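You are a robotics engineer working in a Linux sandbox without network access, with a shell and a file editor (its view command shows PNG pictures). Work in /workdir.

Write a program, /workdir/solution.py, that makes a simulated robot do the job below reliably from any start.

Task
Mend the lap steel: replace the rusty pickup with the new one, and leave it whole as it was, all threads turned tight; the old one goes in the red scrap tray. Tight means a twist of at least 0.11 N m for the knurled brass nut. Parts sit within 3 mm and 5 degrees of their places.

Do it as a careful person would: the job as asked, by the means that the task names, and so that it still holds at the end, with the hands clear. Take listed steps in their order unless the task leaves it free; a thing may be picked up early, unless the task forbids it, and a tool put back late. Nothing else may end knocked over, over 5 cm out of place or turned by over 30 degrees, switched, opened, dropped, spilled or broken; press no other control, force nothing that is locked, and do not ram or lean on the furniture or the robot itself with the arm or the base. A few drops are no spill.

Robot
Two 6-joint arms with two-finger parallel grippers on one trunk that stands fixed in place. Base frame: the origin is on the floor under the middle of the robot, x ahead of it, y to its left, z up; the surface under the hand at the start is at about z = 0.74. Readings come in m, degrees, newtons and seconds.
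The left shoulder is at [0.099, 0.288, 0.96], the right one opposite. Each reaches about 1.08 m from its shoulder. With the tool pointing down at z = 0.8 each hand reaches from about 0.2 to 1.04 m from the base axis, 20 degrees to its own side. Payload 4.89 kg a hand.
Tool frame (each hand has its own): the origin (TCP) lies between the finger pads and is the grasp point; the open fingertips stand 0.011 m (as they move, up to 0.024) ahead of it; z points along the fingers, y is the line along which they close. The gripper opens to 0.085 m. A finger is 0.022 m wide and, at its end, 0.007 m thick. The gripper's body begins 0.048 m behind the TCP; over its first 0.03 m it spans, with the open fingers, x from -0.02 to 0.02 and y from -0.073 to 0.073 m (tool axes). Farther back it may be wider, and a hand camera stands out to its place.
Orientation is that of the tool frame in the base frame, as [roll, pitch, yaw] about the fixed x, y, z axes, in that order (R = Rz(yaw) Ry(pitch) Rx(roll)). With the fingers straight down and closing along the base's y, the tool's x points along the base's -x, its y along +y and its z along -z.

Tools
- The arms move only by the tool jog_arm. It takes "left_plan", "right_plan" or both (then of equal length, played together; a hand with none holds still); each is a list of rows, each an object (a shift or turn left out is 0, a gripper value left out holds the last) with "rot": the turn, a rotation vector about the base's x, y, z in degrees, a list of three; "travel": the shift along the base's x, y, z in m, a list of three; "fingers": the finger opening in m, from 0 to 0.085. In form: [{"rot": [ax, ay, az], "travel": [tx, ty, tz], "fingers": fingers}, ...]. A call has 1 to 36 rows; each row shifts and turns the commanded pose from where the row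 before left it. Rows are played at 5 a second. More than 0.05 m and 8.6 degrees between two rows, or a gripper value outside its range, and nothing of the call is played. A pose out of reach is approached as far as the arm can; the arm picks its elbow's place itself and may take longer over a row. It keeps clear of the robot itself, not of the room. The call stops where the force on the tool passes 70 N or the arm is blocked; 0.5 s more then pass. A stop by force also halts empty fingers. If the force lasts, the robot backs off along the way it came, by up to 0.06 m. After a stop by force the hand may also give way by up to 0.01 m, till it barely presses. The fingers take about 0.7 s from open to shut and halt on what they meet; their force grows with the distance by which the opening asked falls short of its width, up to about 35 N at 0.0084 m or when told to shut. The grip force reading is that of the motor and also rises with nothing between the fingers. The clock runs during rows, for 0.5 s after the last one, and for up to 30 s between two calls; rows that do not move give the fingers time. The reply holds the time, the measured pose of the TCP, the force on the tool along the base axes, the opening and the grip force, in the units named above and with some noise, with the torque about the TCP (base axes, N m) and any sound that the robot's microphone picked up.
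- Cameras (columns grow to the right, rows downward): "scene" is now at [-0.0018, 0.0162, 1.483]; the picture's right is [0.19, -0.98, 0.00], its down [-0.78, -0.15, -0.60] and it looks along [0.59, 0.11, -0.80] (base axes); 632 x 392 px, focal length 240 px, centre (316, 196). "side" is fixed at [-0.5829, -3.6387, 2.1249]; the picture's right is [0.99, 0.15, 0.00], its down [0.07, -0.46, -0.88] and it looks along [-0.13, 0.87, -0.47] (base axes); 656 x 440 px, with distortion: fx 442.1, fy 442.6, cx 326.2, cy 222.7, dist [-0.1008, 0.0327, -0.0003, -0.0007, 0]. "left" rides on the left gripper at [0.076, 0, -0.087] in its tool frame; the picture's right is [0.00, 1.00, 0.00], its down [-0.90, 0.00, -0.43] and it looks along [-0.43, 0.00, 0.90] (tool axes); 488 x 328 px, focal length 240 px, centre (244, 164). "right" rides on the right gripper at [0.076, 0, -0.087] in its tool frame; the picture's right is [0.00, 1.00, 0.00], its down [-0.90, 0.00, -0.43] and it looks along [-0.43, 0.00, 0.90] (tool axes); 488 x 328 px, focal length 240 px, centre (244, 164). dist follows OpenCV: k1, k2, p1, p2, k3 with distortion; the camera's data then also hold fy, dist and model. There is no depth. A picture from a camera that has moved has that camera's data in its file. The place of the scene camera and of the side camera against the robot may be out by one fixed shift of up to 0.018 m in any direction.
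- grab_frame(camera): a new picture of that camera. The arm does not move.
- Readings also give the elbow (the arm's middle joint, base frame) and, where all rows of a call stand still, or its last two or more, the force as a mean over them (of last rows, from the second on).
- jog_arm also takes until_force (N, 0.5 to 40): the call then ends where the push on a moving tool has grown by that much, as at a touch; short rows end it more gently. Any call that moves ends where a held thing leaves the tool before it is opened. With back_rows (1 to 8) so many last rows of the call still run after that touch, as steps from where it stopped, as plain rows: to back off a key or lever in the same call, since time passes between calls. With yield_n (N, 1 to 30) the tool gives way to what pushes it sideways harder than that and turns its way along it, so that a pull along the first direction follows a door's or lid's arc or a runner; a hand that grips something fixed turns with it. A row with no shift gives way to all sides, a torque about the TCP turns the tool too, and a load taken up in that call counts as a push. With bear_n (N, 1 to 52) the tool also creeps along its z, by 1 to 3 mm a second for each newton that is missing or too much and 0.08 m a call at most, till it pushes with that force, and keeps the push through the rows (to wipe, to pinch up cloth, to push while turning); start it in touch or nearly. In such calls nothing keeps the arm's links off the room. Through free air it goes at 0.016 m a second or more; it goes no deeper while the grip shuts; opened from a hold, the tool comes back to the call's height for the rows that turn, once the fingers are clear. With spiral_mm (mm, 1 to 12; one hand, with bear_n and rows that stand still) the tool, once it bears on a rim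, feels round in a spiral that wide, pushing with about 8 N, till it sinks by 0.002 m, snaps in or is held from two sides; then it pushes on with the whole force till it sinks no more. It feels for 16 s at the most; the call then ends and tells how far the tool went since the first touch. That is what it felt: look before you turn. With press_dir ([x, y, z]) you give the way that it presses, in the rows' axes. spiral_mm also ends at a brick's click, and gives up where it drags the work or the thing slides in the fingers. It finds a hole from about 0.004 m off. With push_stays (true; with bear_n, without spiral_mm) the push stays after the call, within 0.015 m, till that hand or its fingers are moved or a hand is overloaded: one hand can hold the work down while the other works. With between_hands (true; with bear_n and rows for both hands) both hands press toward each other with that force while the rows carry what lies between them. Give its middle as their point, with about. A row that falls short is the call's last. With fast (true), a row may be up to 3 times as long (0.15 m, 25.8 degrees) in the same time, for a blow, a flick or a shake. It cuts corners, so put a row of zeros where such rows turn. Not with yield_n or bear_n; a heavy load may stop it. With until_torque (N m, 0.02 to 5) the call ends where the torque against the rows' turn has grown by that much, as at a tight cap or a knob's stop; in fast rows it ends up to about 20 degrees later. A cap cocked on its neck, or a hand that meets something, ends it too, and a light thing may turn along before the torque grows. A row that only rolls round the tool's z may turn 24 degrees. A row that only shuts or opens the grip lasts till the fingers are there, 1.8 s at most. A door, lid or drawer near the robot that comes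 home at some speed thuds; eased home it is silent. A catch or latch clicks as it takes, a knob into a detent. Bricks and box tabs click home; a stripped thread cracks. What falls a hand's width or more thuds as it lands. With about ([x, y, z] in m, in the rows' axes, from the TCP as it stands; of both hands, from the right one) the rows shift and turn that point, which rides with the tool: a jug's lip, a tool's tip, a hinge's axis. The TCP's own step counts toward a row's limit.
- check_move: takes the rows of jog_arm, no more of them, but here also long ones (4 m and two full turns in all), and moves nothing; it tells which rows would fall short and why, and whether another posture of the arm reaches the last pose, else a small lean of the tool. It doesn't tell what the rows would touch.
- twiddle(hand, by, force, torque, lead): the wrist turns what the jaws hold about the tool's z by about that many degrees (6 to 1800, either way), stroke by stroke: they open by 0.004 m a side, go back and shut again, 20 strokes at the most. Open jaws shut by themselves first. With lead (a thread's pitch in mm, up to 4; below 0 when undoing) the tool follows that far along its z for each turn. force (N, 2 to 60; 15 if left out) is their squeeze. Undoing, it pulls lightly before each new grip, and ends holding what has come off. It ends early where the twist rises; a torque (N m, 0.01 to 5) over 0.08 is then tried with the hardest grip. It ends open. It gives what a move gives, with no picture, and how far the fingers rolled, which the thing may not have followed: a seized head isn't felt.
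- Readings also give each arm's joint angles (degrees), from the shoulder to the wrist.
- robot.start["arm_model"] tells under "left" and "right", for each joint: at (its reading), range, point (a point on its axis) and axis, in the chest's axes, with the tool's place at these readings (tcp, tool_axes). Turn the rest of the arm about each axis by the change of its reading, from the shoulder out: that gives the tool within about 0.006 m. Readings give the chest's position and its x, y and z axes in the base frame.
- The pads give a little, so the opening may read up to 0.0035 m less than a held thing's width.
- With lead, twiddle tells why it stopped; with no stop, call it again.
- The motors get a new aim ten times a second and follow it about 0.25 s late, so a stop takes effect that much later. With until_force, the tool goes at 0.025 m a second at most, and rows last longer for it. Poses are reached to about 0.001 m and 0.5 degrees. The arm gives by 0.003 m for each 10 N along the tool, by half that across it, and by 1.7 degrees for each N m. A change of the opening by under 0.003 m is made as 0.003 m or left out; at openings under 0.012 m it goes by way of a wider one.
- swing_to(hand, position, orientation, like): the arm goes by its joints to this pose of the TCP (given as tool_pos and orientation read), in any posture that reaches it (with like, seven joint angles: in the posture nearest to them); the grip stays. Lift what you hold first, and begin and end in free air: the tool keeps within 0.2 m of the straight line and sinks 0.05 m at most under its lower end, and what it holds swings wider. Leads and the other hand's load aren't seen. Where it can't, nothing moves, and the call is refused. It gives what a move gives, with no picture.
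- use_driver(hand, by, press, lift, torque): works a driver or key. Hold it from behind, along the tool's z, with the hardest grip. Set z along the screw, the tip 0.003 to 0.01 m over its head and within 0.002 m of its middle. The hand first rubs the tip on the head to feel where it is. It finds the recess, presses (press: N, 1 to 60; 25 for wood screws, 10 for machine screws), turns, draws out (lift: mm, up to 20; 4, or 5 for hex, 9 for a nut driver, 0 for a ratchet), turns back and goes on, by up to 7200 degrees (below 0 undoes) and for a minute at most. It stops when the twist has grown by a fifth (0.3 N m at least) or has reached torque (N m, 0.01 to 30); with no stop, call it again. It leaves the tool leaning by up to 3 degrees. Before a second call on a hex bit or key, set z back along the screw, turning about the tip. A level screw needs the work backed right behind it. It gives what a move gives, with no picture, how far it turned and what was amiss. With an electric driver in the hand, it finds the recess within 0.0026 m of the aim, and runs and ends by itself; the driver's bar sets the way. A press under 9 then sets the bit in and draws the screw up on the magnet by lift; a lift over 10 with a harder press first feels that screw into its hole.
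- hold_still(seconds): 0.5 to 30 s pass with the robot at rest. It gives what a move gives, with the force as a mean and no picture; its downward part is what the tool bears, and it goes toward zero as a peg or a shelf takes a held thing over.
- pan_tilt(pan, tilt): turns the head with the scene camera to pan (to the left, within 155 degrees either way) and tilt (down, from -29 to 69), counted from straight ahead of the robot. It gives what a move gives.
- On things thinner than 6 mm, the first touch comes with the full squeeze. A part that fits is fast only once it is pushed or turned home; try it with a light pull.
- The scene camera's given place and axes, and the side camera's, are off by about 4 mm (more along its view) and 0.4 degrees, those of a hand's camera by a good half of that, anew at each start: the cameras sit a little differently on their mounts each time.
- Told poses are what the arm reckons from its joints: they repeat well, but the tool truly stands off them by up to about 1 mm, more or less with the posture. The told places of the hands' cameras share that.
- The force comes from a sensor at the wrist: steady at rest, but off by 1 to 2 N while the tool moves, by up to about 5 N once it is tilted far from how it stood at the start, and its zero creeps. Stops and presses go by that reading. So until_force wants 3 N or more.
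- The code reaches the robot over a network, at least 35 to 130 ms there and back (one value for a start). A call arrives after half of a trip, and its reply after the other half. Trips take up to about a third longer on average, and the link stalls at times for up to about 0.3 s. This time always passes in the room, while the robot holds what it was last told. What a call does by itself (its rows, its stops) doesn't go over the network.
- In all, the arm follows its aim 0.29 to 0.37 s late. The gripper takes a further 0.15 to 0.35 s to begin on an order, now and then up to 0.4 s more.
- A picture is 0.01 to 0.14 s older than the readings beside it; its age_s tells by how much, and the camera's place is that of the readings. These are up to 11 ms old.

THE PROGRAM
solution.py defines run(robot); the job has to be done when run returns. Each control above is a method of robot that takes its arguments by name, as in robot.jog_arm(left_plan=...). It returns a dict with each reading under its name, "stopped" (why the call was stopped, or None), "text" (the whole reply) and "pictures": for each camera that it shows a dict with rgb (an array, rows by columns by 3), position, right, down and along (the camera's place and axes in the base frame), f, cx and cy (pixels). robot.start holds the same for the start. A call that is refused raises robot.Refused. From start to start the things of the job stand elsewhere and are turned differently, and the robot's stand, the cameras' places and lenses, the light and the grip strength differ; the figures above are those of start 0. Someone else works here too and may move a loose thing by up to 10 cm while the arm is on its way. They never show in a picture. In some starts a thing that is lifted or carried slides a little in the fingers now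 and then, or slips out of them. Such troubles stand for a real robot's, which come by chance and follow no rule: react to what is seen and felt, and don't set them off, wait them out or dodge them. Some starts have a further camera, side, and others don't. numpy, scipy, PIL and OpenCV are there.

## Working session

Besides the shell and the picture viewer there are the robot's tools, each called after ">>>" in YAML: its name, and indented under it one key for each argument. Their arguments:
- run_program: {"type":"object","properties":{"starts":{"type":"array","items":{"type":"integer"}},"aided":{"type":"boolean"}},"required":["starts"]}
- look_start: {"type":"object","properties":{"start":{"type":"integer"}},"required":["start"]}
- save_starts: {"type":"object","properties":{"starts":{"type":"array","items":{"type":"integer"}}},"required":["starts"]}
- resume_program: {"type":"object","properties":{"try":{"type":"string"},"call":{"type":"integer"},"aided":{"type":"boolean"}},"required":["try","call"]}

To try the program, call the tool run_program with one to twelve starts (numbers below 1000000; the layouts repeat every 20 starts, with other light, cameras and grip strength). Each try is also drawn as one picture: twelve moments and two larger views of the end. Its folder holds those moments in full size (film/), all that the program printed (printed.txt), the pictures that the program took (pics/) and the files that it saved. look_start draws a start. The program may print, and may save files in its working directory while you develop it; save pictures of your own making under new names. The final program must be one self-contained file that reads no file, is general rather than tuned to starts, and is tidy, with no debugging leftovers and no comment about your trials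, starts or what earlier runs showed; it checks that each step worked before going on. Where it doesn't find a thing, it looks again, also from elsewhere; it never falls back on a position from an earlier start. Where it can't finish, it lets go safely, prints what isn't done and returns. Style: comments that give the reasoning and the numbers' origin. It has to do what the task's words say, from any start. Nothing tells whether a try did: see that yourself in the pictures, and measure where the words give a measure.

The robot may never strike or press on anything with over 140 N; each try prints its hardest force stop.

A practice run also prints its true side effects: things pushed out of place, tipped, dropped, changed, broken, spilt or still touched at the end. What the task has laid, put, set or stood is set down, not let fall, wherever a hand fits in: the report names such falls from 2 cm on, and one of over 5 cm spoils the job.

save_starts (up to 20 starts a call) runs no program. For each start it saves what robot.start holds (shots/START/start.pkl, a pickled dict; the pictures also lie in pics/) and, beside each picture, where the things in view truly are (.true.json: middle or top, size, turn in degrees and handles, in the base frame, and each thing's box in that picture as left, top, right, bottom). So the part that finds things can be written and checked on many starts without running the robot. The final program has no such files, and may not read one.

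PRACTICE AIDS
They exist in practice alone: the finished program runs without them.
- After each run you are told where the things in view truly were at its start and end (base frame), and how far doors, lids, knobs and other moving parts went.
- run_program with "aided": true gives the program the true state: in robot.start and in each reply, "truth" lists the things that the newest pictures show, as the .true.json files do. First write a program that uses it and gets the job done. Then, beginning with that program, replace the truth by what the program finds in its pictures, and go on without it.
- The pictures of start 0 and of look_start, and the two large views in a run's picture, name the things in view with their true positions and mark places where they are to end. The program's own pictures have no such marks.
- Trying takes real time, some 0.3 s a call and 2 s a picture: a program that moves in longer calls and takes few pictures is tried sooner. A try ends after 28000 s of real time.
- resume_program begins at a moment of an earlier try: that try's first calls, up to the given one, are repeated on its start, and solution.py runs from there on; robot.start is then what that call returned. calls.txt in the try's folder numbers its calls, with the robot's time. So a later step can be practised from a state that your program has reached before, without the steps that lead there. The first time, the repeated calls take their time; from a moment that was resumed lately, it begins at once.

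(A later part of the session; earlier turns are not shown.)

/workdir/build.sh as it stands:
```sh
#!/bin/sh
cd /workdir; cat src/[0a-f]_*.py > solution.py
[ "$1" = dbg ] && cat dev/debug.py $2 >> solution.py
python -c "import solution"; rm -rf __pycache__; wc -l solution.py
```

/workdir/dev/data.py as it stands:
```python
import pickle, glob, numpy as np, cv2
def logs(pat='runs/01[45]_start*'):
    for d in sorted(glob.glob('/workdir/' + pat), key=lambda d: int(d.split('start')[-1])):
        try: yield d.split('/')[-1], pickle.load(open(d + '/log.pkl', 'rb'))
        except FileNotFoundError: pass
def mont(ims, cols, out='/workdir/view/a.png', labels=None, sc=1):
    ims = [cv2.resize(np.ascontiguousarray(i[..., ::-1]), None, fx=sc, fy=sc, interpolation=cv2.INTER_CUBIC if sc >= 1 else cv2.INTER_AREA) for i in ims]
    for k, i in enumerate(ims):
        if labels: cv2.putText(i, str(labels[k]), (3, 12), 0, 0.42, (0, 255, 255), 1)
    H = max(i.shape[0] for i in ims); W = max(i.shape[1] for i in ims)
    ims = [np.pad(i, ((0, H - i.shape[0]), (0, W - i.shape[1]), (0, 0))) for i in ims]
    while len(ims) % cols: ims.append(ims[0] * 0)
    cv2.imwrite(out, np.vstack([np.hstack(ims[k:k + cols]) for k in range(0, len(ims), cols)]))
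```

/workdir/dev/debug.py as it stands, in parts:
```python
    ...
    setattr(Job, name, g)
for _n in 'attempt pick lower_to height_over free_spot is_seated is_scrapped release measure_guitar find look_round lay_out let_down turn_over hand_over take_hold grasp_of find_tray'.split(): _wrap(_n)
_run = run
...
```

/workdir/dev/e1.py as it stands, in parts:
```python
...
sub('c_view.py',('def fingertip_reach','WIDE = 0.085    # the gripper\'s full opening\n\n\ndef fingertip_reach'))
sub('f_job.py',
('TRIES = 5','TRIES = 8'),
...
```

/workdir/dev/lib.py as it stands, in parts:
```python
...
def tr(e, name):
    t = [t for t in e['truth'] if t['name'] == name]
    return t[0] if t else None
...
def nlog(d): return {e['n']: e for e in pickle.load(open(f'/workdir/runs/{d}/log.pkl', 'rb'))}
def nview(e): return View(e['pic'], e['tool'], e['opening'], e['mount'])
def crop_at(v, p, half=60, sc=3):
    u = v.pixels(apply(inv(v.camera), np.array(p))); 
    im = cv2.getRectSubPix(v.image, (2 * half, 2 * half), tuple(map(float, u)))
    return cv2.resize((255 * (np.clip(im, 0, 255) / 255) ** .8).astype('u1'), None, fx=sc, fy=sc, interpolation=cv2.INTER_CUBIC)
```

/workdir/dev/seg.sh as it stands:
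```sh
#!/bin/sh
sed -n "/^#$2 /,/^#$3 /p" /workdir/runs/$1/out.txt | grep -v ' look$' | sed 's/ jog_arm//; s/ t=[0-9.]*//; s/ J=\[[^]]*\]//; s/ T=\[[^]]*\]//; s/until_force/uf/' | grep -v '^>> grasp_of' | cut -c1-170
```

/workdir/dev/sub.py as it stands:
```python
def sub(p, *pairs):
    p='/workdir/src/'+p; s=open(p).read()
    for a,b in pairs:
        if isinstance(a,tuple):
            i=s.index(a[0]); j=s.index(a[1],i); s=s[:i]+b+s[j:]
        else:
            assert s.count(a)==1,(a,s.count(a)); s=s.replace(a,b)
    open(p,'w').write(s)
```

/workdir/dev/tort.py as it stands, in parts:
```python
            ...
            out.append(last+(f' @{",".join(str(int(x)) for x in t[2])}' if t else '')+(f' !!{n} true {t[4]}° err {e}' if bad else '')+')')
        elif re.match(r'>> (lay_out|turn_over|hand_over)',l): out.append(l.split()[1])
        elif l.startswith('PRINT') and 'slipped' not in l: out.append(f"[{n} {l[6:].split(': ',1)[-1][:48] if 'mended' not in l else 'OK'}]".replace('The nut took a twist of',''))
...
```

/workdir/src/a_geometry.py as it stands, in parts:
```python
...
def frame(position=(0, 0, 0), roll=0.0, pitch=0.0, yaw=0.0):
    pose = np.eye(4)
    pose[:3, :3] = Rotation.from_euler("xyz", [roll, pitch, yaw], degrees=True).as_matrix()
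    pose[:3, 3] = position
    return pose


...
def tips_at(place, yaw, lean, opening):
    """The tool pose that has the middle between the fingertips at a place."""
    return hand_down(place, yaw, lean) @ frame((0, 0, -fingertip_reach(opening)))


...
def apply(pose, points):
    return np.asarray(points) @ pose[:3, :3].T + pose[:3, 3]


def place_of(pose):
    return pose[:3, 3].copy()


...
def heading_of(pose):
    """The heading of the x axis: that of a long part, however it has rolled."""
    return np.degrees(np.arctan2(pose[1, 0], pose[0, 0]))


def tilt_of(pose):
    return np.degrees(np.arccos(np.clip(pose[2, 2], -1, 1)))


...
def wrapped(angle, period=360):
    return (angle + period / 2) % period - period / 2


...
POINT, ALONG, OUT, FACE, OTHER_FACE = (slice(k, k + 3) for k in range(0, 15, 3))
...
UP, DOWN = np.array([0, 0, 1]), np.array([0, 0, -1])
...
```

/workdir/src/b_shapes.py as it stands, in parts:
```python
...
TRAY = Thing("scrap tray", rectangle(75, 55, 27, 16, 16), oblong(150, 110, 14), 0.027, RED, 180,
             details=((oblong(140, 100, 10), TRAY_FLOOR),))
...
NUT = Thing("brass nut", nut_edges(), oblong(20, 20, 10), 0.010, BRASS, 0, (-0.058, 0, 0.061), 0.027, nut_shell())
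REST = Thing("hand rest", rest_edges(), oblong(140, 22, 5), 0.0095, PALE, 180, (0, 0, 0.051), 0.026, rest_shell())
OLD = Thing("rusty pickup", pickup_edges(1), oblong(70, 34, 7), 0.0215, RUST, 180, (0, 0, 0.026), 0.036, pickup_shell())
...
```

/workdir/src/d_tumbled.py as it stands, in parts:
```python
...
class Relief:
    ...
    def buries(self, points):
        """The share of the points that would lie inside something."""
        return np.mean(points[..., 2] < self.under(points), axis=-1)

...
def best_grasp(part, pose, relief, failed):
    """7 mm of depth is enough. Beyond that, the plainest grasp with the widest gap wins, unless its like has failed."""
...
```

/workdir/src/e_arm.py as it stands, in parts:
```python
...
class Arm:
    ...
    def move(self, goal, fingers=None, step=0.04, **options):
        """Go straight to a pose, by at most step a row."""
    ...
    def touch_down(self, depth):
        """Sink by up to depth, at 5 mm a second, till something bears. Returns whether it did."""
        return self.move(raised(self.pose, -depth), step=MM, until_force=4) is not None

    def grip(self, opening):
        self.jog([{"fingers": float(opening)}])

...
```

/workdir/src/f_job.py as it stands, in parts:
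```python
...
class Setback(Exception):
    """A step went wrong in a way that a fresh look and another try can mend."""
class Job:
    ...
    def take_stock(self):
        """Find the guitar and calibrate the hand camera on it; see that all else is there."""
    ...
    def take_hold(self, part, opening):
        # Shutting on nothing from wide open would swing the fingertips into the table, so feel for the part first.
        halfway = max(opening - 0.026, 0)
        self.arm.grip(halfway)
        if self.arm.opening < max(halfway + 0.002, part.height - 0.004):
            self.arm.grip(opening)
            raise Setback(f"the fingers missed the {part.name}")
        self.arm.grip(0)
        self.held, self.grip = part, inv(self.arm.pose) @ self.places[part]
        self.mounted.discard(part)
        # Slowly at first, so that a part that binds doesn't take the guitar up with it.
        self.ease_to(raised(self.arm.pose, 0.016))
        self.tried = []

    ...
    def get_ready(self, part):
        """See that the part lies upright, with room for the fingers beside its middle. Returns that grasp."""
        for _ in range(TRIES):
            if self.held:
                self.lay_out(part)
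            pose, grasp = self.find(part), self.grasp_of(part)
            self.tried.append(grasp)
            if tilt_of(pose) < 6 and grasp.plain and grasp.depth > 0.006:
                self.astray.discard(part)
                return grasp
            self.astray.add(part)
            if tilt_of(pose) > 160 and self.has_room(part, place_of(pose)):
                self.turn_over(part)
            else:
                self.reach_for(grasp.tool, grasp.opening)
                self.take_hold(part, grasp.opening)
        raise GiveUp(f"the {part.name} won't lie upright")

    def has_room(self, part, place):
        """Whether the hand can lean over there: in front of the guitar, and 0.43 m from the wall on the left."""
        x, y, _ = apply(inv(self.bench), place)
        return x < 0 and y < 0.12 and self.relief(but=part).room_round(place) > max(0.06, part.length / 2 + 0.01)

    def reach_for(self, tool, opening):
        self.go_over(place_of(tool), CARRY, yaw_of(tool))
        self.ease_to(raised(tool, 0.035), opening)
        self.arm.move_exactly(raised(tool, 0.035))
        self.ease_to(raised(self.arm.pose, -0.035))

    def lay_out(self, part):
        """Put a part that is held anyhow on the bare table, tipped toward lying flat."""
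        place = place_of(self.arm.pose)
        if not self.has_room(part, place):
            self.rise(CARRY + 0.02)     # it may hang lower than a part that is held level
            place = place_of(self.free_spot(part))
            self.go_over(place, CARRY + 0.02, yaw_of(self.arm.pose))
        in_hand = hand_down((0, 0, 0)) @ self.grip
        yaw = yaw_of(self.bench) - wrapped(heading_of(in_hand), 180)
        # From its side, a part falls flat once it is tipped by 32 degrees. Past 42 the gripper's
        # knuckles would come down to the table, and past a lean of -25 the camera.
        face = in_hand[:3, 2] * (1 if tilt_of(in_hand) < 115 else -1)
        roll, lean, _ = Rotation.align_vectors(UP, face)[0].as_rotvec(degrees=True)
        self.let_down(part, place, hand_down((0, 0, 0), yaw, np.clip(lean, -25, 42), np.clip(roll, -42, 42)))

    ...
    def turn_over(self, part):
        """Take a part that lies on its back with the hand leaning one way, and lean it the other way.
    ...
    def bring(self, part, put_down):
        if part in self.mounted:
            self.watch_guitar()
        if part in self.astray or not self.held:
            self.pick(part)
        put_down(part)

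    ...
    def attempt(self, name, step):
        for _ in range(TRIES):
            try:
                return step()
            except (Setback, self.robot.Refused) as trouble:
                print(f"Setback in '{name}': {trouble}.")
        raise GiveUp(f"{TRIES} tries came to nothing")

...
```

>>> run_program:
  starts: [45,46,47,48,49,50,51,55,57,59]
  aided: true

```text
start 45: the program ran to its end; ended at 834 s after 348 calls; force stops 0; side effects: none; picture: runs/035_start45/film.png
truly, at the start (base frame, m): new pickup middle [0.356, -0.004, 0.751], turned -167.0 degrees; hand rest middle [0.575, 0.05, 0.796], turned -90.0 degrees; knurled brass nut middle [0.517, 0.05, 0.806], turned -90.0 degrees; rusty pickup middle [0.575, 0.05, 0.777], turned -90.0 degrees; scrap top [0.655, 0.275, 0.744], turned -90.0 degrees; lap steel guitar middle [0.575, -0.161, 0.774], turned -90.0 degrees; leaflet middle [0.833, -0.12, 0.873], turned -98.0 degrees; red scrap tray middle [0.655, 0.275, 0.754], turned -90.0 degrees
truly, at the end (base frame, m): new pickup middle [0.574, 0.05, 0.777], turned -90.0 degrees; hand rest middle [0.574, 0.051, 0.796], turned -91.0 degrees; knurled brass nut middle [0.516, 0.05, 0.806], turned -27.0 degrees; rusty pickup middle [0.653, 0.275, 0.755], turned -93.0 degrees; scrap top [0.655, 0.275, 0.744], turned -90.0 degrees; lap steel guitar middle [0.575, -0.16, 0.774], turned -90.0 degrees; red scrap tray middle [0.655, 0.275, 0.754], turned -90.0 degrees; leaflet middle [0.833, -0.12, 0.873], turned -98.0 degrees; yellow plug middle [0.461, -0.701, 0.746], turned -90.0 degrees; yellow lead middle [0.33, -0.728, 0.743]; yellow plug middle [0.461, -0.755, 0.746], turned -90.0 degrees
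The lap steel is mended, and the rusty pickup lies in the scrap tray.

start 46: the program ran to its end; ended at 1097 s after 505 calls; force stops 0; side effects: none; picture: runs/035_start46/film.png
truly, at the start (base frame, m): new pickup middle [0.524, -0.013, 0.751], turned 27.0 degrees; hand rest middle [0.675, 0.05, 0.796], turned -90.0 degrees; knurled brass nut middle [0.617, 0.05, 0.806], turned -90.0 degrees; rusty pickup middle [0.675, 0.05, 0.777], turned -90.0 degrees; scrap top [0.643, 0.328, 0.744], turned -48.0 degrees; red scrap tray middle [0.643, 0.328, 0.754], turned -48.0 degrees; lap steel guitar middle [0.675, -0.161, 0.774], turned -90.0 degrees; leaflet middle [0.96, 0.104, 0.873], turned -90.0 degrees
truly, at the end (base frame, m): new pickup middle [0.673, 0.05, 0.777], turned 90.0 degrees; hand rest middle [0.674, 0.05, 0.796], turned -90.0 degrees; knurled brass nut middle [0.616, 0.05, 0.806], turned -91.0 degrees; rusty pickup middle [0.643, 0.327, 0.755], turned -48.0 degrees; scrap top [0.643, 0.328, 0.744], turned -48.0 degrees; lap steel guitar middle [0.674, -0.161, 0.774], turned -90.0 degrees; red scrap tray middle [0.643, 0.328, 0.754], turned -48.0 degrees; leaflet middle [0.96, 0.104, 0.873], turned -90.0 degrees; yellow lead middle [0.43, -0.728, 0.743]; yellow plug middle [0.561, -0.701, 0.746], turned -90.0 degrees
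the fingers missed the hand rest.
the fingers missed the hand rest.
the fingers missed the hand rest.
the fingers missed the brass nut.
The lap steel is mended, and the rusty pickup lies in the scrap tray.

start 47: the program ran to its end; ended at 904 s after 415 calls; force stops 0; side effects: none; picture: runs/035_start47/film.png
truly, at the start (base frame, m): new pickup middle [0.449, 0.067, 0.751], turned 89.0 degrees; hand rest middle [0.675, 0.05, 0.796], turned -90.0 degrees; knurled brass nut middle [0.617, 0.05, 0.806], turned -90.0 degrees; rusty pickup middle [0.675, 0.05, 0.777], turned -90.0 degrees; scrap top [0.755, 0.275, 0.744], turned -90.0 degrees; lap steel guitar middle [0.675, -0.161, 0.774], turned -90.0 degrees; leaflet middle [0.898, -0.128, 0.873], turned -90.0 degrees; red scrap tray middle [0.755, 0.275, 0.754], turned -90.0 degrees
truly, at the end (base frame, m): new pickup middle [0.449, 0.067, 0.751], turned 89.0 degrees; hand rest middle [0.495, -0.251, 0.745], turned -90.0 degrees; knurled brass nut middle [0.494, -0.05, 0.745], turned -72.0 degrees; rusty pickup middle [0.745, 0.232, 0.755], turned -88.0 degrees; scrap top [0.755, 0.275, 0.744], turned -90.0 degrees; red scrap tray middle [0.755, 0.275, 0.754], turned -90.0 degrees; leaflet middle [0.898, -0.128, 0.873], turned -90.0 degrees; lap steel guitar middle [0.675, -0.161, 0.774], turned -90.0 degrees; yellow lead middle [0.43, -0.728, 0.743]; yellow plug middle [0.561, -0.701, 0.746], turned -90.0 degrees
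the fingers missed the rusty pickup.
the fingers missed the rusty pickup.
the fingers missed the rusty pickup.
the fingers missed the rusty pickup.
the fingers missed the rusty pickup.
the fingers missed the rusty pickup.
the fingers missed the rusty pickup.
the fingers missed the rusty pickup.
the fingers missed the rusty pickup.
the fingers missed the rusty pickup.
Stopped: 12 tries came to nothing. Not done: put the rusty pickup in the scrap tray; fit the new pickup; put the hand rest back; run the nut down; tighten the nut; check the whole.

start 48: the program ran to its end; ended at 859 s after 382 calls; force stops 0; side effects: none; picture: runs/035_start48/film.png
truly, at the start (base frame, m): new pickup middle [0.423, 0.121, 0.751], turned -110.0 degrees; hand rest middle [0.575, 0.05, 0.796], turned -90.0 degrees; knurled brass nut middle [0.517, 0.05, 0.806], turned -90.0 degrees; rusty pickup middle [0.575, 0.05, 0.777], turned -90.0 degrees; scrap top [0.655, 0.275, 0.744], turned -90.0 degrees; red scrap tray middle [0.655, 0.275, 0.754], turned -90.0 degrees; lap steel guitar middle [0.575, -0.161, 0.774], turned -90.0 degrees; leaflet middle [0.856, 0.008, 0.873], turned -88.0 degrees
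truly, at the end (base frame, m): new pickup middle [0.574, 0.05, 0.777], turned -90.0 degrees; hand rest middle [0.574, 0.05, 0.796], turned -90.0 degrees; knurled brass nut middle [0.516, 0.05, 0.806], turned -127.0 degrees; rusty pickup middle [0.654, 0.276, 0.755], turned -93.0 degrees; scrap top [0.655, 0.275, 0.744], turned -90.0 degrees; lap steel guitar middle [0.574, -0.161, 0.774], turned -90.0 degrees; red scrap tray middle [0.655, 0.275, 0.754], turned -90.0 degrees; leaflet middle [0.856, 0.008, 0.873], turned -88.0 degrees; yellow plug middle [0.461, -0.701, 0.746], turned -90.0 degrees; yellow lead middle [0.33, -0.728, 0.743]; yellow plug middle [0.461, -0.755, 0.746], turned -90.0 degrees
the hand rest is no longer where it was.
The lap steel is mended, and the rusty pickup lies in the scrap tray.

start 49: the program ran to its end; ended at 813 s after 347 calls; force stops 0; side effects: none; picture: runs/035_start49/film.png
truly, at the start (base frame, m): new pickup middle [0.469, 0.294, 0.751], turned -74.0 degrees; hand rest middle [0.625, 0.05, 0.796], turned -90.0 degrees; knurled brass nut middle [0.567, 0.05, 0.806], turned -90.0 degrees; rusty pickup middle [0.625, 0.05, 0.777], turned -90.0 degrees; scrap top [0.705, 0.275, 0.744], turned -90.0 degrees; red scrap tray middle [0.705, 0.275, 0.754], turned -90.0 degrees; lap steel guitar middle [0.625, -0.161, 0.774], turned -90.0 degrees; leaflet middle [0.882, 0.084, 0.873], turned -92.0 degrees
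truly, at the end (base frame, m): new pickup middle [0.624, 0.05, 0.777], turned -90.0 degrees; hand rest middle [0.624, 0.051, 0.796], turned -90.0 degrees; knurled brass nut middle [0.566, 0.05, 0.806], turned -92.0 degrees; rusty pickup middle [0.705, 0.274, 0.755], turned -93.0 degrees; scrap top [0.705, 0.275, 0.744], turned -90.0 degrees; lap steel guitar middle [0.624, -0.16, 0.774], turned -90.0 degrees; leaflet middle [0.882, 0.084, 0.873], turned -92.0 degrees; red scrap tray middle [0.705, 0.275, 0.754], turned -90.0 degrees; yellow plug middle [0.511, -0.701, 0.746], turned -90.0 degrees; yellow lead middle [0.38, -0.728, 0.743]
The lap steel is mended, and the rusty pickup lies in the scrap tray.

start 50: the program ran to its end; ended at 1051 s after 443 calls; force stops 0; side effects: none; picture: runs/035_start50/film.png
truly, at the start (base frame, m): new pickup middle [0.458, 0.172, 0.751], turned -174.0 degrees; hand rest middle [0.575, 0.05, 0.796], turned -90.0 degrees; knurled brass nut middle [0.517, 0.05, 0.806], turned -90.0 degrees; rusty pickup middle [0.575, 0.05, 0.777], turned -90.0 degrees; scrap top [0.591, 0.297, 0.744], turned 131.0 degrees; leaflet middle [0.851, -0.061, 0.873], turned -93.0 degrees; lap steel guitar middle [0.575, -0.161, 0.774], turned -90.0 degrees; red scrap tray middle [0.591, 0.297, 0.754], turned 131.0 degrees
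truly, at the end (base frame, m): new pickup middle [0.573, 0.051, 0.777], turned 90.0 degrees; hand rest middle [0.572, 0.051, 0.796], turned -90.0 degrees; knurled brass nut middle [0.514, 0.05, 0.806], turned -108.0 degrees; rusty pickup middle [0.589, 0.297, 0.755], turned -48.0 degrees; scrap top [0.591, 0.297, 0.744], turned 131.0 degrees; lap steel guitar middle [0.574, -0.16, 0.774], turned -90.0 degrees; red scrap tray middle [0.591, 0.297, 0.754], turned 131.0 degrees; leaflet middle [0.851, -0.061, 0.873], turned -93.0 degrees; yellow plug middle [0.461, -0.701, 0.746], turned -90.0 degrees; yellow lead middle [0.33, -0.728, 0.743]; yellow plug middle [0.461, -0.755, 0.746], turned -90.0 degrees
The lap steel is mended, and the rusty pickup lies in the scrap tray.

start 51: the program ran to its end; ended at 811 s after 347 calls; force stops 0; side effects: none; picture: runs/035_start51/film.png
truly, at the start (base frame, m): new pickup middle [0.509, 0.262, 0.751], turned 118.0 degrees; hand rest middle [0.575, 0.05, 0.796], turned -90.0 degrees; knurled brass nut middle [0.517, 0.05, 0.806], turned -90.0 degrees; rusty pickup middle [0.575, 0.05, 0.777], turned -90.0 degrees; scrap top [0.655, 0.275, 0.744], turned -90.0 degrees; lap steel guitar middle [0.575, -0.161, 0.774], turned -90.0 degrees; red scrap tray middle [0.655, 0.275, 0.754], turned -90.0 degrees; leaflet middle [0.859, 0.035, 0.873], turned -88.0 degrees
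truly, at the end (base frame, m): new pickup middle [0.574, 0.05, 0.777], turned 90.0 degrees; hand rest middle [0.574, 0.05, 0.796], turned -90.0 degrees; knurled brass nut middle [0.516, 0.05, 0.806], turned -61.0 degrees; rusty pickup middle [0.654, 0.274, 0.755], turned -93.0 degrees; scrap top [0.655, 0.275, 0.744], turned -90.0 degrees; lap steel guitar middle [0.575, -0.161, 0.774], turned -90.0 degrees; red scrap tray middle [0.655, 0.275, 0.754], turned -90.0 degrees; leaflet middle [0.859, 0.035, 0.873], turned -88.0 degrees; yellow plug middle [0.461, -0.701, 0.746], turned -90.0 degrees; yellow lead middle [0.33, -0.728, 0.743]; yellow plug middle [0.461, -0.755, 0.746], turned -90.0 degrees
The lap steel is mended, and the rusty pickup lies in the scrap tray.

start 55: the program ran to its end; ended at 890 s after 400 calls; force stops 0; side effects: none; picture: runs/035_start55/film.png
truly, at the start (base frame, m): new pickup middle [0.392, 0.18, 0.751], turned -94.0 degrees; hand rest middle [0.575, 0.05, 0.796], turned -90.0 degrees; knurled brass nut middle [0.517, 0.05, 0.806], turned -90.0 degrees; rusty pickup middle [0.575, 0.05, 0.777], turned -90.0 degrees; scrap top [0.655, 0.275, 0.744], turned -90.0 degrees; lap steel guitar middle [0.575, -0.161, 0.774], turned -90.0 degrees; leaflet middle [0.774, -0.082, 0.873], turned -92.0 degrees; red scrap tray middle [0.655, 0.275, 0.754], turned -90.0 degrees
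truly, at the end (base frame, m): new pickup middle [0.574, 0.05, 0.777], turned -90.0 degrees; hand rest middle [0.574, 0.05, 0.796], turned -90.0 degrees; knurled brass nut middle [0.516, 0.05, 0.806], turned -56.0 degrees; rusty pickup middle [0.654, 0.275, 0.755], turned -93.0 degrees; scrap top [0.655, 0.275, 0.744], turned -90.0 degrees; lap steel guitar middle [0.574, -0.161, 0.774], turned -90.0 degrees; leaflet middle [0.774, -0.082, 0.873], turned -92.0 degrees; red scrap tray middle [0.655, 0.275, 0.754], turned -90.0 degrees; yellow plug middle [0.461, -0.701, 0.746], turned -90.0 degrees; yellow lead middle [0.33, -0.728, 0.743]; yellow plug middle [0.461, -0.755, 0.746], turned -90.0 degrees
the new pickup is no longer where it was.
The lap steel is mended, and the rusty pickup lies in the scrap tray.

start 57: the program ran to its end; ended at 1378 s after 638 calls; force stops 0; side effects: none; picture: runs/035_start57/film.png
truly, at the start (base frame, m): new pickup middle [0.476, 0.273, 0.751], turned -22.0 degrees; hand rest middle [0.575, 0.05, 0.796], turned -90.0 degrees; knurled brass nut middle [0.517, 0.05, 0.806], turned -90.0 degrees; rusty pickup middle [0.575, 0.05, 0.777], turned -90.0 degrees; scrap top [0.655, 0.275, 0.744], turned -90.0 degrees; lap steel guitar middle [0.575, -0.161, 0.774], turned -90.0 degrees; leaflet middle [0.823, -0.135, 0.873], turned -90.0 degrees; red scrap tray middle [0.655, 0.275, 0.754], turned -90.0 degrees
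truly, at the end (base frame, m): new pickup middle [0.574, 0.049, 0.777], turned -90.0 degrees; hand rest middle [0.574, 0.05, 0.796], turned -90.0 degrees; knurled brass nut middle [0.516, 0.05, 0.806], turned 19.0 degrees; rusty pickup middle [0.655, 0.274, 0.755], turned -93.0 degrees; scrap top [0.655, 0.275, 0.744], turned -90.0 degrees; lap steel guitar middle [0.575, -0.161, 0.774], turned -90.0 degrees; red scrap tray middle [0.655, 0.275, 0.754], turned -90.0 degrees; leaflet middle [0.823, -0.135, 0.873], turned -90.0 degrees; yellow plug middle [0.461, -0.701, 0.746], turned -90.0 degrees; yellow lead middle [0.33, -0.728, 0.743]; yellow plug middle [0.461, -0.755, 0.746], turned -90.0 degrees
the hand met something on its way.
the nut slides down over the stud, so it is upside down.
The lap steel is mended, and the rusty pickup lies in the scrap tray.

start 59: the program ran to its end; ended at 1357 s after 618 calls; force stops 0; side effects: none; picture: runs/035_start59/film.png
truly, at the start (base frame, m): new pickup middle [0.32, 0.037, 0.751], turned 61.0 degrees; hand rest middle [0.575, 0.1, 0.796], turned -90.0 degrees; knurled brass nut middle [0.517, 0.1, 0.806], turned -90.0 degrees; rusty pickup middle [0.575, 0.1, 0.777], turned -90.0 degrees; scrap top [0.655, 0.325, 0.744], turned -90.0 degrees; lap steel guitar middle [0.575, -0.111, 0.774], turned -90.0 degrees; red scrap tray middle [0.655, 0.325, 0.754], turned -90.0 degrees; leaflet middle [0.867, 0.021, 0.873], turned -93.0 degrees
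truly, at the end (base frame, m): new pickup middle [0.573, 0.1, 0.777], turned 90.0 degrees; hand rest middle [0.573, 0.1, 0.796], turned -90.0 degrees; knurled brass nut middle [0.515, 0.1, 0.806], turned 157.0 degrees; rusty pickup middle [0.656, 0.325, 0.755], turned -93.0 degrees; scrap top [0.655, 0.325, 0.744], turned -90.0 degrees; lap steel guitar middle [0.574, -0.111, 0.774], turned -90.0 degrees; red scrap tray middle [0.655, 0.325, 0.754], turned -90.0 degrees; leaflet middle [0.867, 0.021, 0.873], turned -93.0 degrees; yellow plug middle [0.461, -0.651, 0.746], turned -90.0 degrees; yellow lead middle [0.33, -0.678, 0.743]; yellow plug middle [0.461, -0.705, 0.746], turned -90.0 degrees
the fingers missed the hand rest.
the nut slides down over the stud, so it is upside down.
the brass nut is no longer where it was.
The lap steel is mended, and the rusty pickup lies in the scrap tray.
```

```bash
cd /workdir; python dev/tort.py 035
```

```text
== 035_start45 (0° q0.95 @-219,-54,11) 
  #46 DROP brass (2° q0.98 @-128,56,5) (1° q0.98 @-180,100,5) 
  #90 DROP brass (1° q0.96 @-179,100,5) 
  #138 DROP hand (3° q0.89 @0,0,57) 
  #187 DROP rusty (2° q0.93 @0,0,37) [#333  0.26 N m.] [#346 OK]
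== 035_start46 (1° q0.93 @-151,-63,11) 
  #74 DROP hand (3° q0.82 @-1,0,55) 
  #94 DROP hand (134° q0.80 @-32,-70,46) [#114 the fingers missed the hand rest.] (135° q0.85 @-32,-69,46) [#128 the fingers missed the hand rest.] (135° q0.80 @-33,-68,46) [#144 the fingers missed the hand rest.] (139° q0.76 @-33,-68,46) (90° q0.80 @-36,-71,46) lay_out (3° q0.97 @-181,-206,4) (1° q0.99 @-180,-255,4) 
  #255 DROP rusty (3° q0.95 @0,0,37) 
  #306 DROP new (90° q0.93 @-37,-37,53) lay_out 
  #326 DROP new (91° q0.93 @-159,-90,17) lay_out (0° q0.93 @-159,-83,11) [#428 the fingers missed the brass nut.] (6° q0.96 @-145,14,5) [#490  0.20 N m.] [#503 OK]
== 035_start47 (1° q0.86 @-226,18,10) 
  #44 DROP brass (2° q0.99 @-152,-81,5) 
  #96 DROP hand (158° q0.84 @-86,-139,28) lay_out 
  #117 DROP hand (179° q0.84 @-123,-159,4) (179° q0.83 @-123,-159,4) lay_out (180° q0.81 @-180,-200,4) turn_over hand_over (4° q0.97 @-183,-201,4) 
  #237 DROP rusty (5° q0.93 @0,1,36) 
  #258 DROP rusty (1° q0.96 @70,188,14) [#277 the fingers missed the rusty pickup.] (0° q0.99 @70,187,14) [#292 the fingers missed the rusty pickup.] (1° q0.99 @70,187,14) [#308 the fingers missed the rusty pickup.] (0° q1.00 @71,183,14) [#324 the fingers missed the rusty pickup.] (0° q0.99 @71,183,14) [#338 the fingers missed the rusty pickup.] (0° q0.99 @71,183,14) [#354 the fingers missed the rusty pickup.] (0° q0.99 @71,183,14) [#369 the fingers missed the rusty pickup.] (0° q1.00 @71,183,14) [#383 the fingers missed the rusty pickup.] (0° q0.99 @71,183,14) [#398 the fingers missed the rusty pickup.] (1° q0.99 @71,183,14) [#413 the fingers missed the rusty pickup.] [#413 12 tries came to nothing. Not done: put the rust]
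== 035_start48 (1° q0.83 @-152,71,11) 
  #74 DROP hand (2° q0.87 @-1,0,56) 
  #124 DROP rusty (0° q0.99 @33,95,46) 
  #176 DROP new (1° q0.83 @-153,71,10) 
  #196 DROP new (4° q0.84 @0,0,36) [#239 the hand rest is no longer where it was.] (2° q0.88 @-275,-196,5) 
  #258 DROP hand (3° q0.97 @-275,-199,5) 
  #308 DROP brass (1° q0.99 @-13,-7,65) [#367  0.21 N m.] [#380 OK]
== 035_start49 (2° q0.82 @-156,245,11) 
  #44 DROP brass (3° q1.00 @-164,-18,5) 
  #93 DROP hand (1° q0.88 @-1,2,56) 
  #114 DROP hand (2° q0.87 @0,1,56) 
  #164 DROP rusty (4° q0.98 @28,105,48) 
  #218 DROP new (3° q0.86 @-115,178,11) [#332  0.27 N m.] [#345 OK]
== 035_start50 (1° q0.95 @-117,122,11) 
  #75 DROP hand (2° q0.84 @0,0,56) 
  #96 DROP hand (4° q0.91 @0,3,59) 
  #143 DROP rusty (4° q0.93 @0,0,37) 
  #195 DROP new (179° q0.84 @-171,137,11) (179° q0.98 @-171,137,11) lay_out (180° q0.97 @-179,100,11) turn_over 
  #244 DROP new (180° q0.97 @-180,100,11) turn_over (90° q0.93 @-179,108,17) lay_out (1° q0.83 @-180,118,11) 
  #366 DROP brass (2° q0.94 @-7,-4,66) [#428  0.21 N m.] [#441 OK]
== 035_start51 (1° q0.88 @-66,212,11) 
  #44 DROP brass (3° q0.98 @-108,-41,5) 
  #64 DROP brass (3° q0.95 @-108,-41,5) 
  #141 DROP rusty (3° q0.93 @0,-1,36) 
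  #163 DROP rusty (6° q0.95 @23,87,48) 
  #214 DROP new (1° q0.83 @-64,212,10) [#332  0.20 N m.] [#345 OK]
== 035_start55 (0° q0.85 @-183,130,10) 
  #44 DROP brass (2° q1.00 @-127,-55,4) 
  #65 DROP brass (0° q0.98 @-126,-56,4) 
  #114 DROP hand (1° q0.96 @-12,0,63) (4° q0.95 @0,0,37) [#207 the new pickup is no longer where it was.] (0° q0.97 @-199,193,11) (0° q0.84 @-200,185,11) 
  #247 DROP new (1° q0.95 @-201,186,11) 
  #268 DROP new (0° q0.86 @-200,191,11) [#385  0.24 N m.] [#398 OK]
== 035_start57 (1° q0.91 @-100,222,11) 
  #44 DROP brass (3° q0.92 @-104,-30,5 !!#55 true 180° err [0.8, 0.5, 0.7]) 
  #65 DROP brass (5° q0.93 @-87,-56,5 !!#75 true 180° err [0.9, 1.2, 1.2]) lay_out (1° q1.00 @-181,-101,5 !!#101 true 180° err [1.0, -0.0, 1.3]) 
  #141 DROP hand (57° q0.93) [#162 the hand met something on its way.] lay_out 
  #162 DROP hand (160° q0.86) lay_out (180° q0.80) turn_over hand_over (2° q0.95) (4° q0.93) lay_out 
  #291 DROP rusty (9° q0.97) (9° q0.96) lay_out (0° q1.00) 
  #387 DROP new (2° q0.89) 
  #408 DROP new (0° q0.97) [#490 the nut slides down over the stud, so it is upsi] lay_out (178° q0.99 @-181,-102,4) turn_over (92° q0.84 @-179,-98,9) lay_out (1° q0.99 @-179,-90,4) [#623  0.18 N m.] [#636 OK]
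== 035_start59 (0° q0.82 @-255,-63,11) 
  #44 DROP brass (92° q0.89 @-143,66,10) lay_out (13° q0.67 @-144,57,5 !!#78 true 180° err [-0.4, -0.5, -0.9]) (12° q0.70 @-144,57,5 !!#85 true 180° err [-0.4, -0.4, -0.8]) (5° q0.89 @-144,57,5 !!#91 true 180° err [-0.4, 0.4, -0.5]) 
  #131 DROP hand (42° q0.86 @-22,-55,47) [#151 the fingers missed the hand rest.] (90° q0.74 @-22,-53,47) lay_out 
  #168 DROP hand (23° q0.90 @-98,-94,28) lay_out (1° q0.96 @-180,-203,5) 
  #239 DROP rusty (87° q0.93 @14,2,49) lay_out 
  #259 DROP rusty (178° q0.97 @-110,-174,11) turn_over (89° q0.89 @-107,-162,17) lay_out (0° q1.00 @-181,-187,11) 
  #360 DROP new (2° q0.73 @-205,-54,11) (0° q0.89 @-205,-54,11) 
  #442 DROP brass (15° q0.76 @-181,100,5 !!#452 true 180° err [-0.9, 0.7, -0.5]) [#476 the nut slides down over the stud, so it is upsi] lay_out (173° q0.81 @-182,-101,5) turn_over (88° q0.78 @-184,-97,10) lay_out (3° q0.98 @-183,-90,5) [#543 the brass nut is no longer where it was.] (2° q0.99 @-182,-181,5) [#603  0.31 N m.] [#616 OK]
```

```bash
cd /workdir && f(){ sed -n "/^#$2 /,/^#$3 /p" runs/$1/out.txt | grep -E '^(<< (find|grasp)|PRINT|INJ|>> take)' | cut -c1-150; }; f 035_start46 100 175; dev/seg.sh 035_start46 110 114; f 035_start59 140 168;  f 035_start47 265 340; dev/seg.sh 035_start46 420 428
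```

```text
<< find [644.3, -22.7, 791.6] yaw -163.4 tilt 134.0
<< grasp_of Grasp([656.7, -15.4, 805.3] yaw 16.8 tilt 180.0 open 36.1 depth 2.6 plain False)
>> take_hold hand rest 0.03611756195793349
PRINT Setback in 'take the hand rest off': the fingers missed the hand rest.
<< find [645.2, -22.4, 791.2] yaw -162.4 tilt 135.0
<< grasp_of Grasp([604.2, -32.2, 804.3] yaw 18.0 tilt 180.0 open 36.3 depth 3.6 plain False)
>> take_hold hand rest 0.036274769374848734
PRINT Setback in 'take the hand rest off': the fingers missed the hand rest.
<< find [643.8, -20.4, 791.0] yaw -151.1 tilt 135.2
<< grasp_of Grasp([666.9, -4.1, 805.3] yaw 28.4 tilt 180.0 open 36.3 depth 2.5 plain False)
>> take_hold hand rest 0.036312361481271524
PRINT Setback in 'take the hand rest off': the fingers missed the hand rest.
<< find [643.6, -20.9, 790.6] yaw -149.5 tilt 138.7
<< grasp_of Grasp([587.4, -49.5, 802.1] yaw 29.9 tilt 180.0 open 36.8 depth 4.6 plain False)
>> take_hold hand rest 0.03680357069893951
PRINT Setback in 'take the hand rest off': the hand rest slipped out of the fingers.
<< find [642.6, -24.3, 787.6] yaw 135.2 tilt 90.3
<< grasp_of Grasp([640.2, -20.1, 814.5] yaw 29.9 tilt 180.0 open 23.6 depth 8.6 plain True)
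>> take_hold hand rest 0.023601844785411205
#110  p=[0.6569, -0.0153, 0.84] o=[-180.0, 0.3, -163.3] F=[0.1, -0.2, 0.6] w=0.0365 g=0.0    
#111  p=[0.6566, -0.0153, 0.8399] o=[179.9, -0.3, -163.3] F=[0.4, -0.6, 0.0] w=0.0365 g=0.1    
#112 {'uf': 6} p=[0.6566, -0.0156, 0.8059] o=[179.9, -0.3, -163.3] F=[0.1, -0.1, 0.4] w=0.0365 g=0.0    
>> take_hold hand rest 0.03611756195793349
#113  p=[0.6567, -0.0153, 0.8056] o=[179.9, -0.3, -163.3] F=[0.1, -0.1, 0.5] w=0.0108 g=0.6    
#114  p=[0.6567, -0.0154, 0.8056] o=[179.9, -0.3, -163.3] F=[0.1, -0.2, 0.1] w=0.0369 g=0.0    
<< find [549.6, 44.0, 783.1] yaw -25.6 tilt 42.0
<< grasp_of Grasp([557.2, 43.9, 804.5] yaw -25.0 tilt 180.0 open 36.7 depth 2.7 plain False)
>> take_hold hand rest 0.03671232785186983
PRINT Setback in 'take the hand rest off': the fingers missed the hand rest.
<< find [552.8, 53.1, 785.5] yaw -141.1 tilt 90.0
<< grasp_of Grasp([538.0, 53.4, 813.7] yaw -19.9 tilt 180.0 open 23.5 depth 7.2 plain False)
>> take_hold hand rest 0.023517143802052595
<< find [744.0, 236.5, 744.6] yaw 1.7 tilt 0.0
<< grasp_of Grasp([744.0, 236.5, 788.3] yaw 1.7 tilt 180.0 open 40.0 depth 1.0 plain True)
>> take_hold rusty pickup 0.04000000000000003
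PRINT Setback in 'put the rusty pickup in the scrap tray': the fingers missed the rusty pickup.
<< find [744.0, 236.2, 744.6] yaw 1.8 tilt 0.0
<< grasp_of Grasp([768.5, 237.0, 788.3] yaw 1.8 tilt 180.0 open 40.0 depth 1.0 plain False)
>> take_hold rusty pickup 0.04
PRINT Setback in 'put the rusty pickup in the scrap tray': the fingers missed the rusty pickup.
<< find [744.3, 235.5, 744.6] yaw 1.6 tilt 0.0
<< grasp_of Grasp([723.3, 234.9, 788.3] yaw 1.6 tilt 180.0 open 40.0 depth 1.0 plain False)
>> take_hold rusty pickup 0.04000000000000003
PRINT Setback in 'put the rusty pickup in the scrap tray': the fingers missed the rusty pickup.
<< find [745.3, 231.5, 744.6] yaw 2.3 tilt 0.0
<< grasp_of Grasp([745.3, 231.5, 786.0] yaw -87.7 tilt 180.0 open 84.0 depth -4.0 plain False)
>> take_hold rusty pickup 0.08400000000000006
PRINT Setback in 'put the rusty pickup in the scrap tray': the fingers missed the rusty pickup.
<< find [745.1, 231.6, 744.6] yaw 2.4 tilt 0.0
<< grasp_of Grasp([766.1, 232.5, 788.3] yaw 2.4 tilt 180.0 open 40.0 depth 1.0 plain False)
>> take_hold rusty pickup 0.04000000000000003
PRINT Setback in 'put the rusty pickup in the scrap tray': the fingers missed the rusty pickup.
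#420  p=[0.495, 0.1501, 0.8801] o=[-180.0, -0.1, -180.0] F=[-0.3, 0.4, 0.7] w=0.0851 g=0.0    
#421  p=[0.4943, 0.1496, 0.8612] o=[-180.0, -0.2, -180.0] F=[-0.1, 0.2, 0.9] w=0.0851 g=0.1    
#422 {'uf': 6} p=[0.4952, 0.1493, 0.792] o=[-180.0, -0.1, -180.0] F=[-0.3, -0.3, 0.9] w=0.0336 g=0.1    
   FIT brass nut lying q=0.98 [494.8, 149.8, 740.5] yaw 0.1 tilt 0.0 
#424  p=[0.4948, 0.1505, 0.7921] o=[179.9, 0.4, 180.0] F=[-0.1, 0.1, 0.8] w=0.0336 g=0.1    
#425  p=[0.4951, 0.1494, 0.7922] o=[-180.0, -0.1, 179.9] F=[-0.5, -0.1, 1.2] w=0.0336 g=0.1    
#426 {'uf': 6} p=[0.4949, 0.1495, 0.7673] o=[-180.0, -0.1, -180.0] F=[-0.2, 0.1, 0.8] w=0.0336 g=0.0    
>> take_hold brass nut 0.03400403848313009
#427  p=[0.4949, 0.1494, 0.7673] o=[-180.0, -0.1, -180.0] F=[-0.4, 0.1, 1.1] w=0.0076 g=0.0    
#428  p=[0.4949, 0.1494, 0.7673] o=[-180.0, -0.1, -180.0] F=[0.4, 0.0, 1.0] w=0.0344 g=0.1    
```

```bash
cd /workdir/dev && cat > v.py <<'E'
from lib import *
ims=[];lab=[]
for run,ns,name in (('035_start46',(100,106),'hand rest'),('035_start59',(137,143),'hand rest'),('035_start47',(263,269),'rusty pickup')):
    L=nlog(run)
    for n in [k for k in L if ns[0]<=k<ns[1] and 'tool' in L[k]][:3]:
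        e=L[n]; ims.append(crop_at(nview(e),tr(e,name)['centre'],90,2)); lab.append(f'{run} {n}')
mont(ims,3,labels=lab)
E
python v.py
```

```text
(no output)
```

View /workdir/view/a.png

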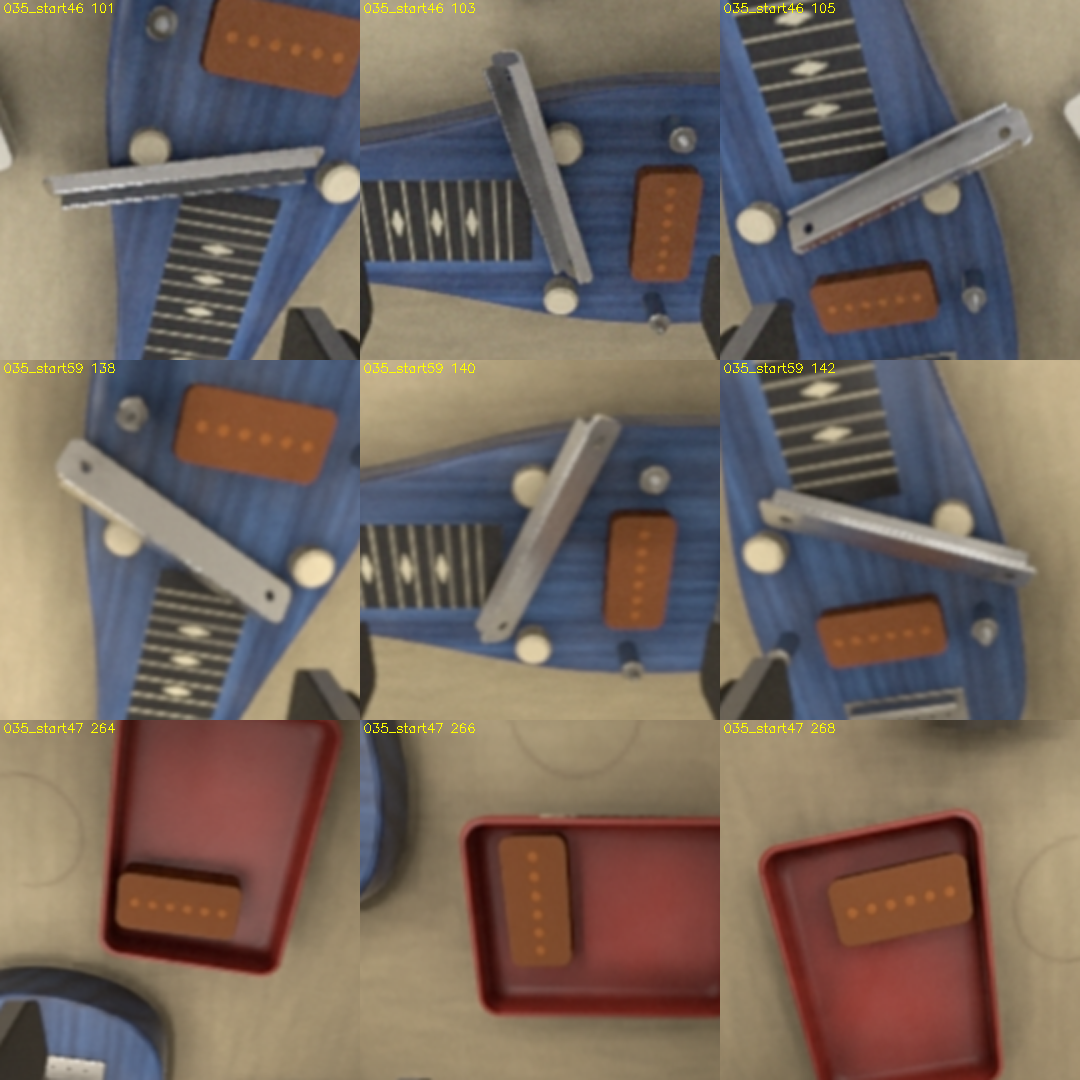

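```bash
cd /workdir/dev && cat > p.py <<'E'
from sub import sub
sub('f_job.py',
(('        halfway = max(opening', '        self.held, self.grip = part, inv('),
'''        for aim in (0.058, 0) if opening > 0.07 else (0,):
            self.arm.grip(aim)
            if self.arm.opening < max(aim + 0.002, part.height - 0.004):
                self.arm.grip(opening)
                raise Setback(f"the fingers missed the {part.name}")
'''),
('''            if tilt_of(pose) > 160 and self.has_room(part, place_of(pose)):
                self.turn_over(part)
''','''            if grasp.depth < 0.002:
                self.drag_clear(part)
            elif tilt_of(pose) > 160 and self.has_room(part, place_of(pose)):
                self.turn_over(part)
'''),
('''    def lay_out(self, part):''','''    def drag_clear(self, part):
        """Slide a hemmed-in part to where the fingers fit beside it, with the shut fingertips on its top."""
        pose, relief = self.places[part], self.relief(but=part)
        points = apply(pose @ part.middle, part.shell[:, POINT])

        def merit(way):
            return best_grasp(part, frame(way) @ pose, relief, []).depth - relief.buries(points + way + 0.002 * UP)

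        way = max((apply(frame(yaw=yaw), (0.025, 0, 0)) for yaw in range(0, 360, 30)), key=merit)
        over_top = (*points.mean(0)[:2], points[:, 2].max() + 0.004)
        self.reach_for(tips_at(over_top, wrapped(heading_of(pose), 180), 0, 0), 0)
        self.arm.touch_down(0.015)
        self.arm.move(frame(way) @ self.arm.pose, step=0.002, bear_n=4)

    def lay_out(self, part):'''))
E
python p.py; cat > exp_drag.py <<'E'

def _run(robot):
    job = Job(robot); job.mounted = set(); job.take_stock()
    job.places[NUT] = job.bench @ frame((-0.18, -0.1, 0)); job.places[REST] = job.bench @ frame((-0.18, -0.3, 0))
    job.places[OLD] = job.places[TRAY]; job.astray.add(OLD)
    job.attempt('scrap', lambda: job.bring(OLD, job.scrap))
E
sed -i 's/lay_out let_down/drag_clear lay_out let_down/' debug.py; sed -i 's/(lay_out|/(drag_clear|lay_out|/' tort.py; cd ..; ./build.sh dbg dev/exp_drag.py
```

```text
1511 solution.py
```

>>> resume_program:
  try: "035_start47"
  call: 330
  aided: true

```text
start 47: the program ran to its end; ended at 871 s after 75 calls; force stops 0; side effects: none; picture: runs/036_start47/film.png
truly, at the start (base frame, m): new pickup middle [0.449, 0.067, 0.751], turned 89.0 degrees; hand rest middle [0.675, 0.05, 0.796], turned -90.0 degrees; knurled brass nut middle [0.617, 0.05, 0.806], turned -90.0 degrees; rusty pickup middle [0.675, 0.05, 0.777], turned -90.0 degrees; scrap top [0.755, 0.275, 0.744], turned -90.0 degrees; lap steel guitar middle [0.675, -0.161, 0.774], turned -90.0 degrees; leaflet middle [0.898, -0.128, 0.873], turned -90.0 degrees; red scrap tray middle [0.755, 0.275, 0.754], turned -90.0 degrees
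truly, at the end (base frame, m): new pickup middle [0.449, 0.067, 0.751], turned 89.0 degrees; hand rest middle [0.495, -0.251, 0.745], turned -90.0 degrees; knurled brass nut middle [0.494, -0.05, 0.745], turned -72.0 degrees; rusty pickup middle [0.756, 0.275, 0.755], turned -93.0 degrees; scrap top [0.755, 0.275, 0.744], turned -90.0 degrees; red scrap tray middle [0.755, 0.275, 0.754], turned -90.0 degrees; lap steel guitar middle [0.675, -0.161, 0.774], turned -90.0 degrees; leaflet middle [0.898, -0.128, 0.873], turned -90.0 degrees; yellow lead middle [0.43, -0.728, 0.743]; yellow plug middle [0.561, -0.701, 0.746], turned -90.0 degrees
```

```bash
cd /workdir && d=$(ls -d runs/036*); sed -n '/>> drag_clear/,/>> take_hold/p' $d/out.txt | grep -v ' look$' | sed 's/ jog_arm//; s/ t=[0-9.]*//; s/ T=\[[^]]*\]//' | cut -c1-150 | head -40
```

```text
>> drag_clear rusty pickup
#33  p=[0.745, 0.2309, 0.9315] o=[179.9, 0.1, -177.6] F=[1.1, 1.0, -0.3] w=0.0845 g=0.0    
#34  p=[0.7454, 0.2308, 0.8621] o=[179.9, 0.0, -177.4] F=[0.9, 0.9, 0.1] w=0.0845 g=0.1    
#35 {'until_force': 6} p=[0.7455, 0.2312, 0.8306] o=[179.9, -0.2, -177.4] F=[0.4, 0.8, 0.4] w=0.0 g=16.1    
#36  p=[0.7454, 0.2311, 0.8308] o=[-179.6, -0.1, -177.9] F=[0.6, 0.4, 0.2] w=0.0 g=16.4    
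#37  p=[0.7455, 0.2314, 0.8309] o=[179.7, 0.4, -177.2] F=[0.7, 1.0, 0.0] w=0.0 g=15.7    
#38  p=[0.7455, 0.2313, 0.8309] o=[-179.7, -0.1, -177.7] F=[0.6, 0.4, -0.2] w=0.0 g=15.9    
#39 {'until_force': 6} p=[0.7456, 0.2316, 0.7963] o=[-179.7, -0.1, -177.7] F=[0.8, 0.8, 0.5] w=0.0 g=16.2    
#40 {'until_force': 4} p=[0.7453, 0.2314, 0.7904] o=[-179.8, -0.1, -177.7] F=[0.6, 0.7, 1.1] w=0.0 g=16.0   stopped in row 10 (left hand): the force o
#41 {'bear_n': 4} p=[0.7668, 0.2433, 0.7903] o=[-179.7, -0.1, -177.7] F=[-1.0, -1.1, 4.5] w=0.0 g=10.6    
>> find rusty pickup
>> look_round rusty pickup [0.7453, 0.2311, 0.7459]
#42  p=[0.7664, 0.244, 0.9297] o=[-179.7, -0.4, -177.7] F=[1.0, 1.1, -1.0] w=0.0 g=16.2    
#43  p=[0.7455, 0.2312, 0.932] o=[-180.0, 0.0, 99.9] F=[1.4, 0.8, -0.5] w=0.0848 g=0.0    
#45  p=[0.7455, 0.2311, 0.9322] o=[180.0, 0.0, -179.8] F=[1.4, 0.6, -0.4] w=0.0848 g=0.1    
#47  p=[0.7457, 0.231, 0.9316] o=[179.9, 0.0, -99.7] F=[1.1, 0.8, -0.1] w=0.0848 g=0.1    
<< look_round [766.9, 244.1, 745.6] yaw 2.5 tilt 1.4 0.9810606060606061
<< find [766.8, 243.8, 745.9] yaw 2.5 tilt 0.0
>> grasp_of rusty pickup
<< grasp_of Grasp([766.8, 243.8, 781.6] yaw 2.5 tilt 180.0 open 48.0 depth 9.0 plain True)
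#49  p=[0.7664, 0.2439, 0.932] o=[-180.0, -0.1, -177.5] F=[0.2, 0.4, -0.5] w=0.0848 g=0.1    
#50  p=[0.7668, 0.2438, 0.8617] o=[179.9, -0.1, -177.4] F=[0.9, 0.6, 0.0] w=0.0848 g=0.0    
#51 {'until_force': 6} p=[0.7666, 0.2439, 0.8073] o=[179.9, 0.2, -177.9] F=[0.9, 0.3, -0.1] w=0.0481 g=0.0    
   FIT rusty pickup lying q=0.99 [766.0, 243.7, 745.9] yaw 2.4 tilt 0.0 
#53  p=[0.7659, 0.2438, 0.8063] o=[-179.6, -0.1, -177.4] F=[0.6, 0.1, 0.0] w=0.0481 g=0.0    
#54  p=[0.7661, 0.2439, 0.8073] o=[179.9, -0.2, -177.4] F=[0.7, 0.2, 0.0] w=0.0481 g=0.1    
#55 {'until_force': 6} p=[0.7661, 0.2438, 0.7828] o=[179.9, -0.2, -177.4] F=[0.7, 0.3, 0.0] w=0.0481 g=0.1    
>> take_hold rusty pickup 0.048000000000000057
```

```bash
cd /workdir && ./build.sh dbg dev/exp_torture.py
```

```text
1537 solution.py
```

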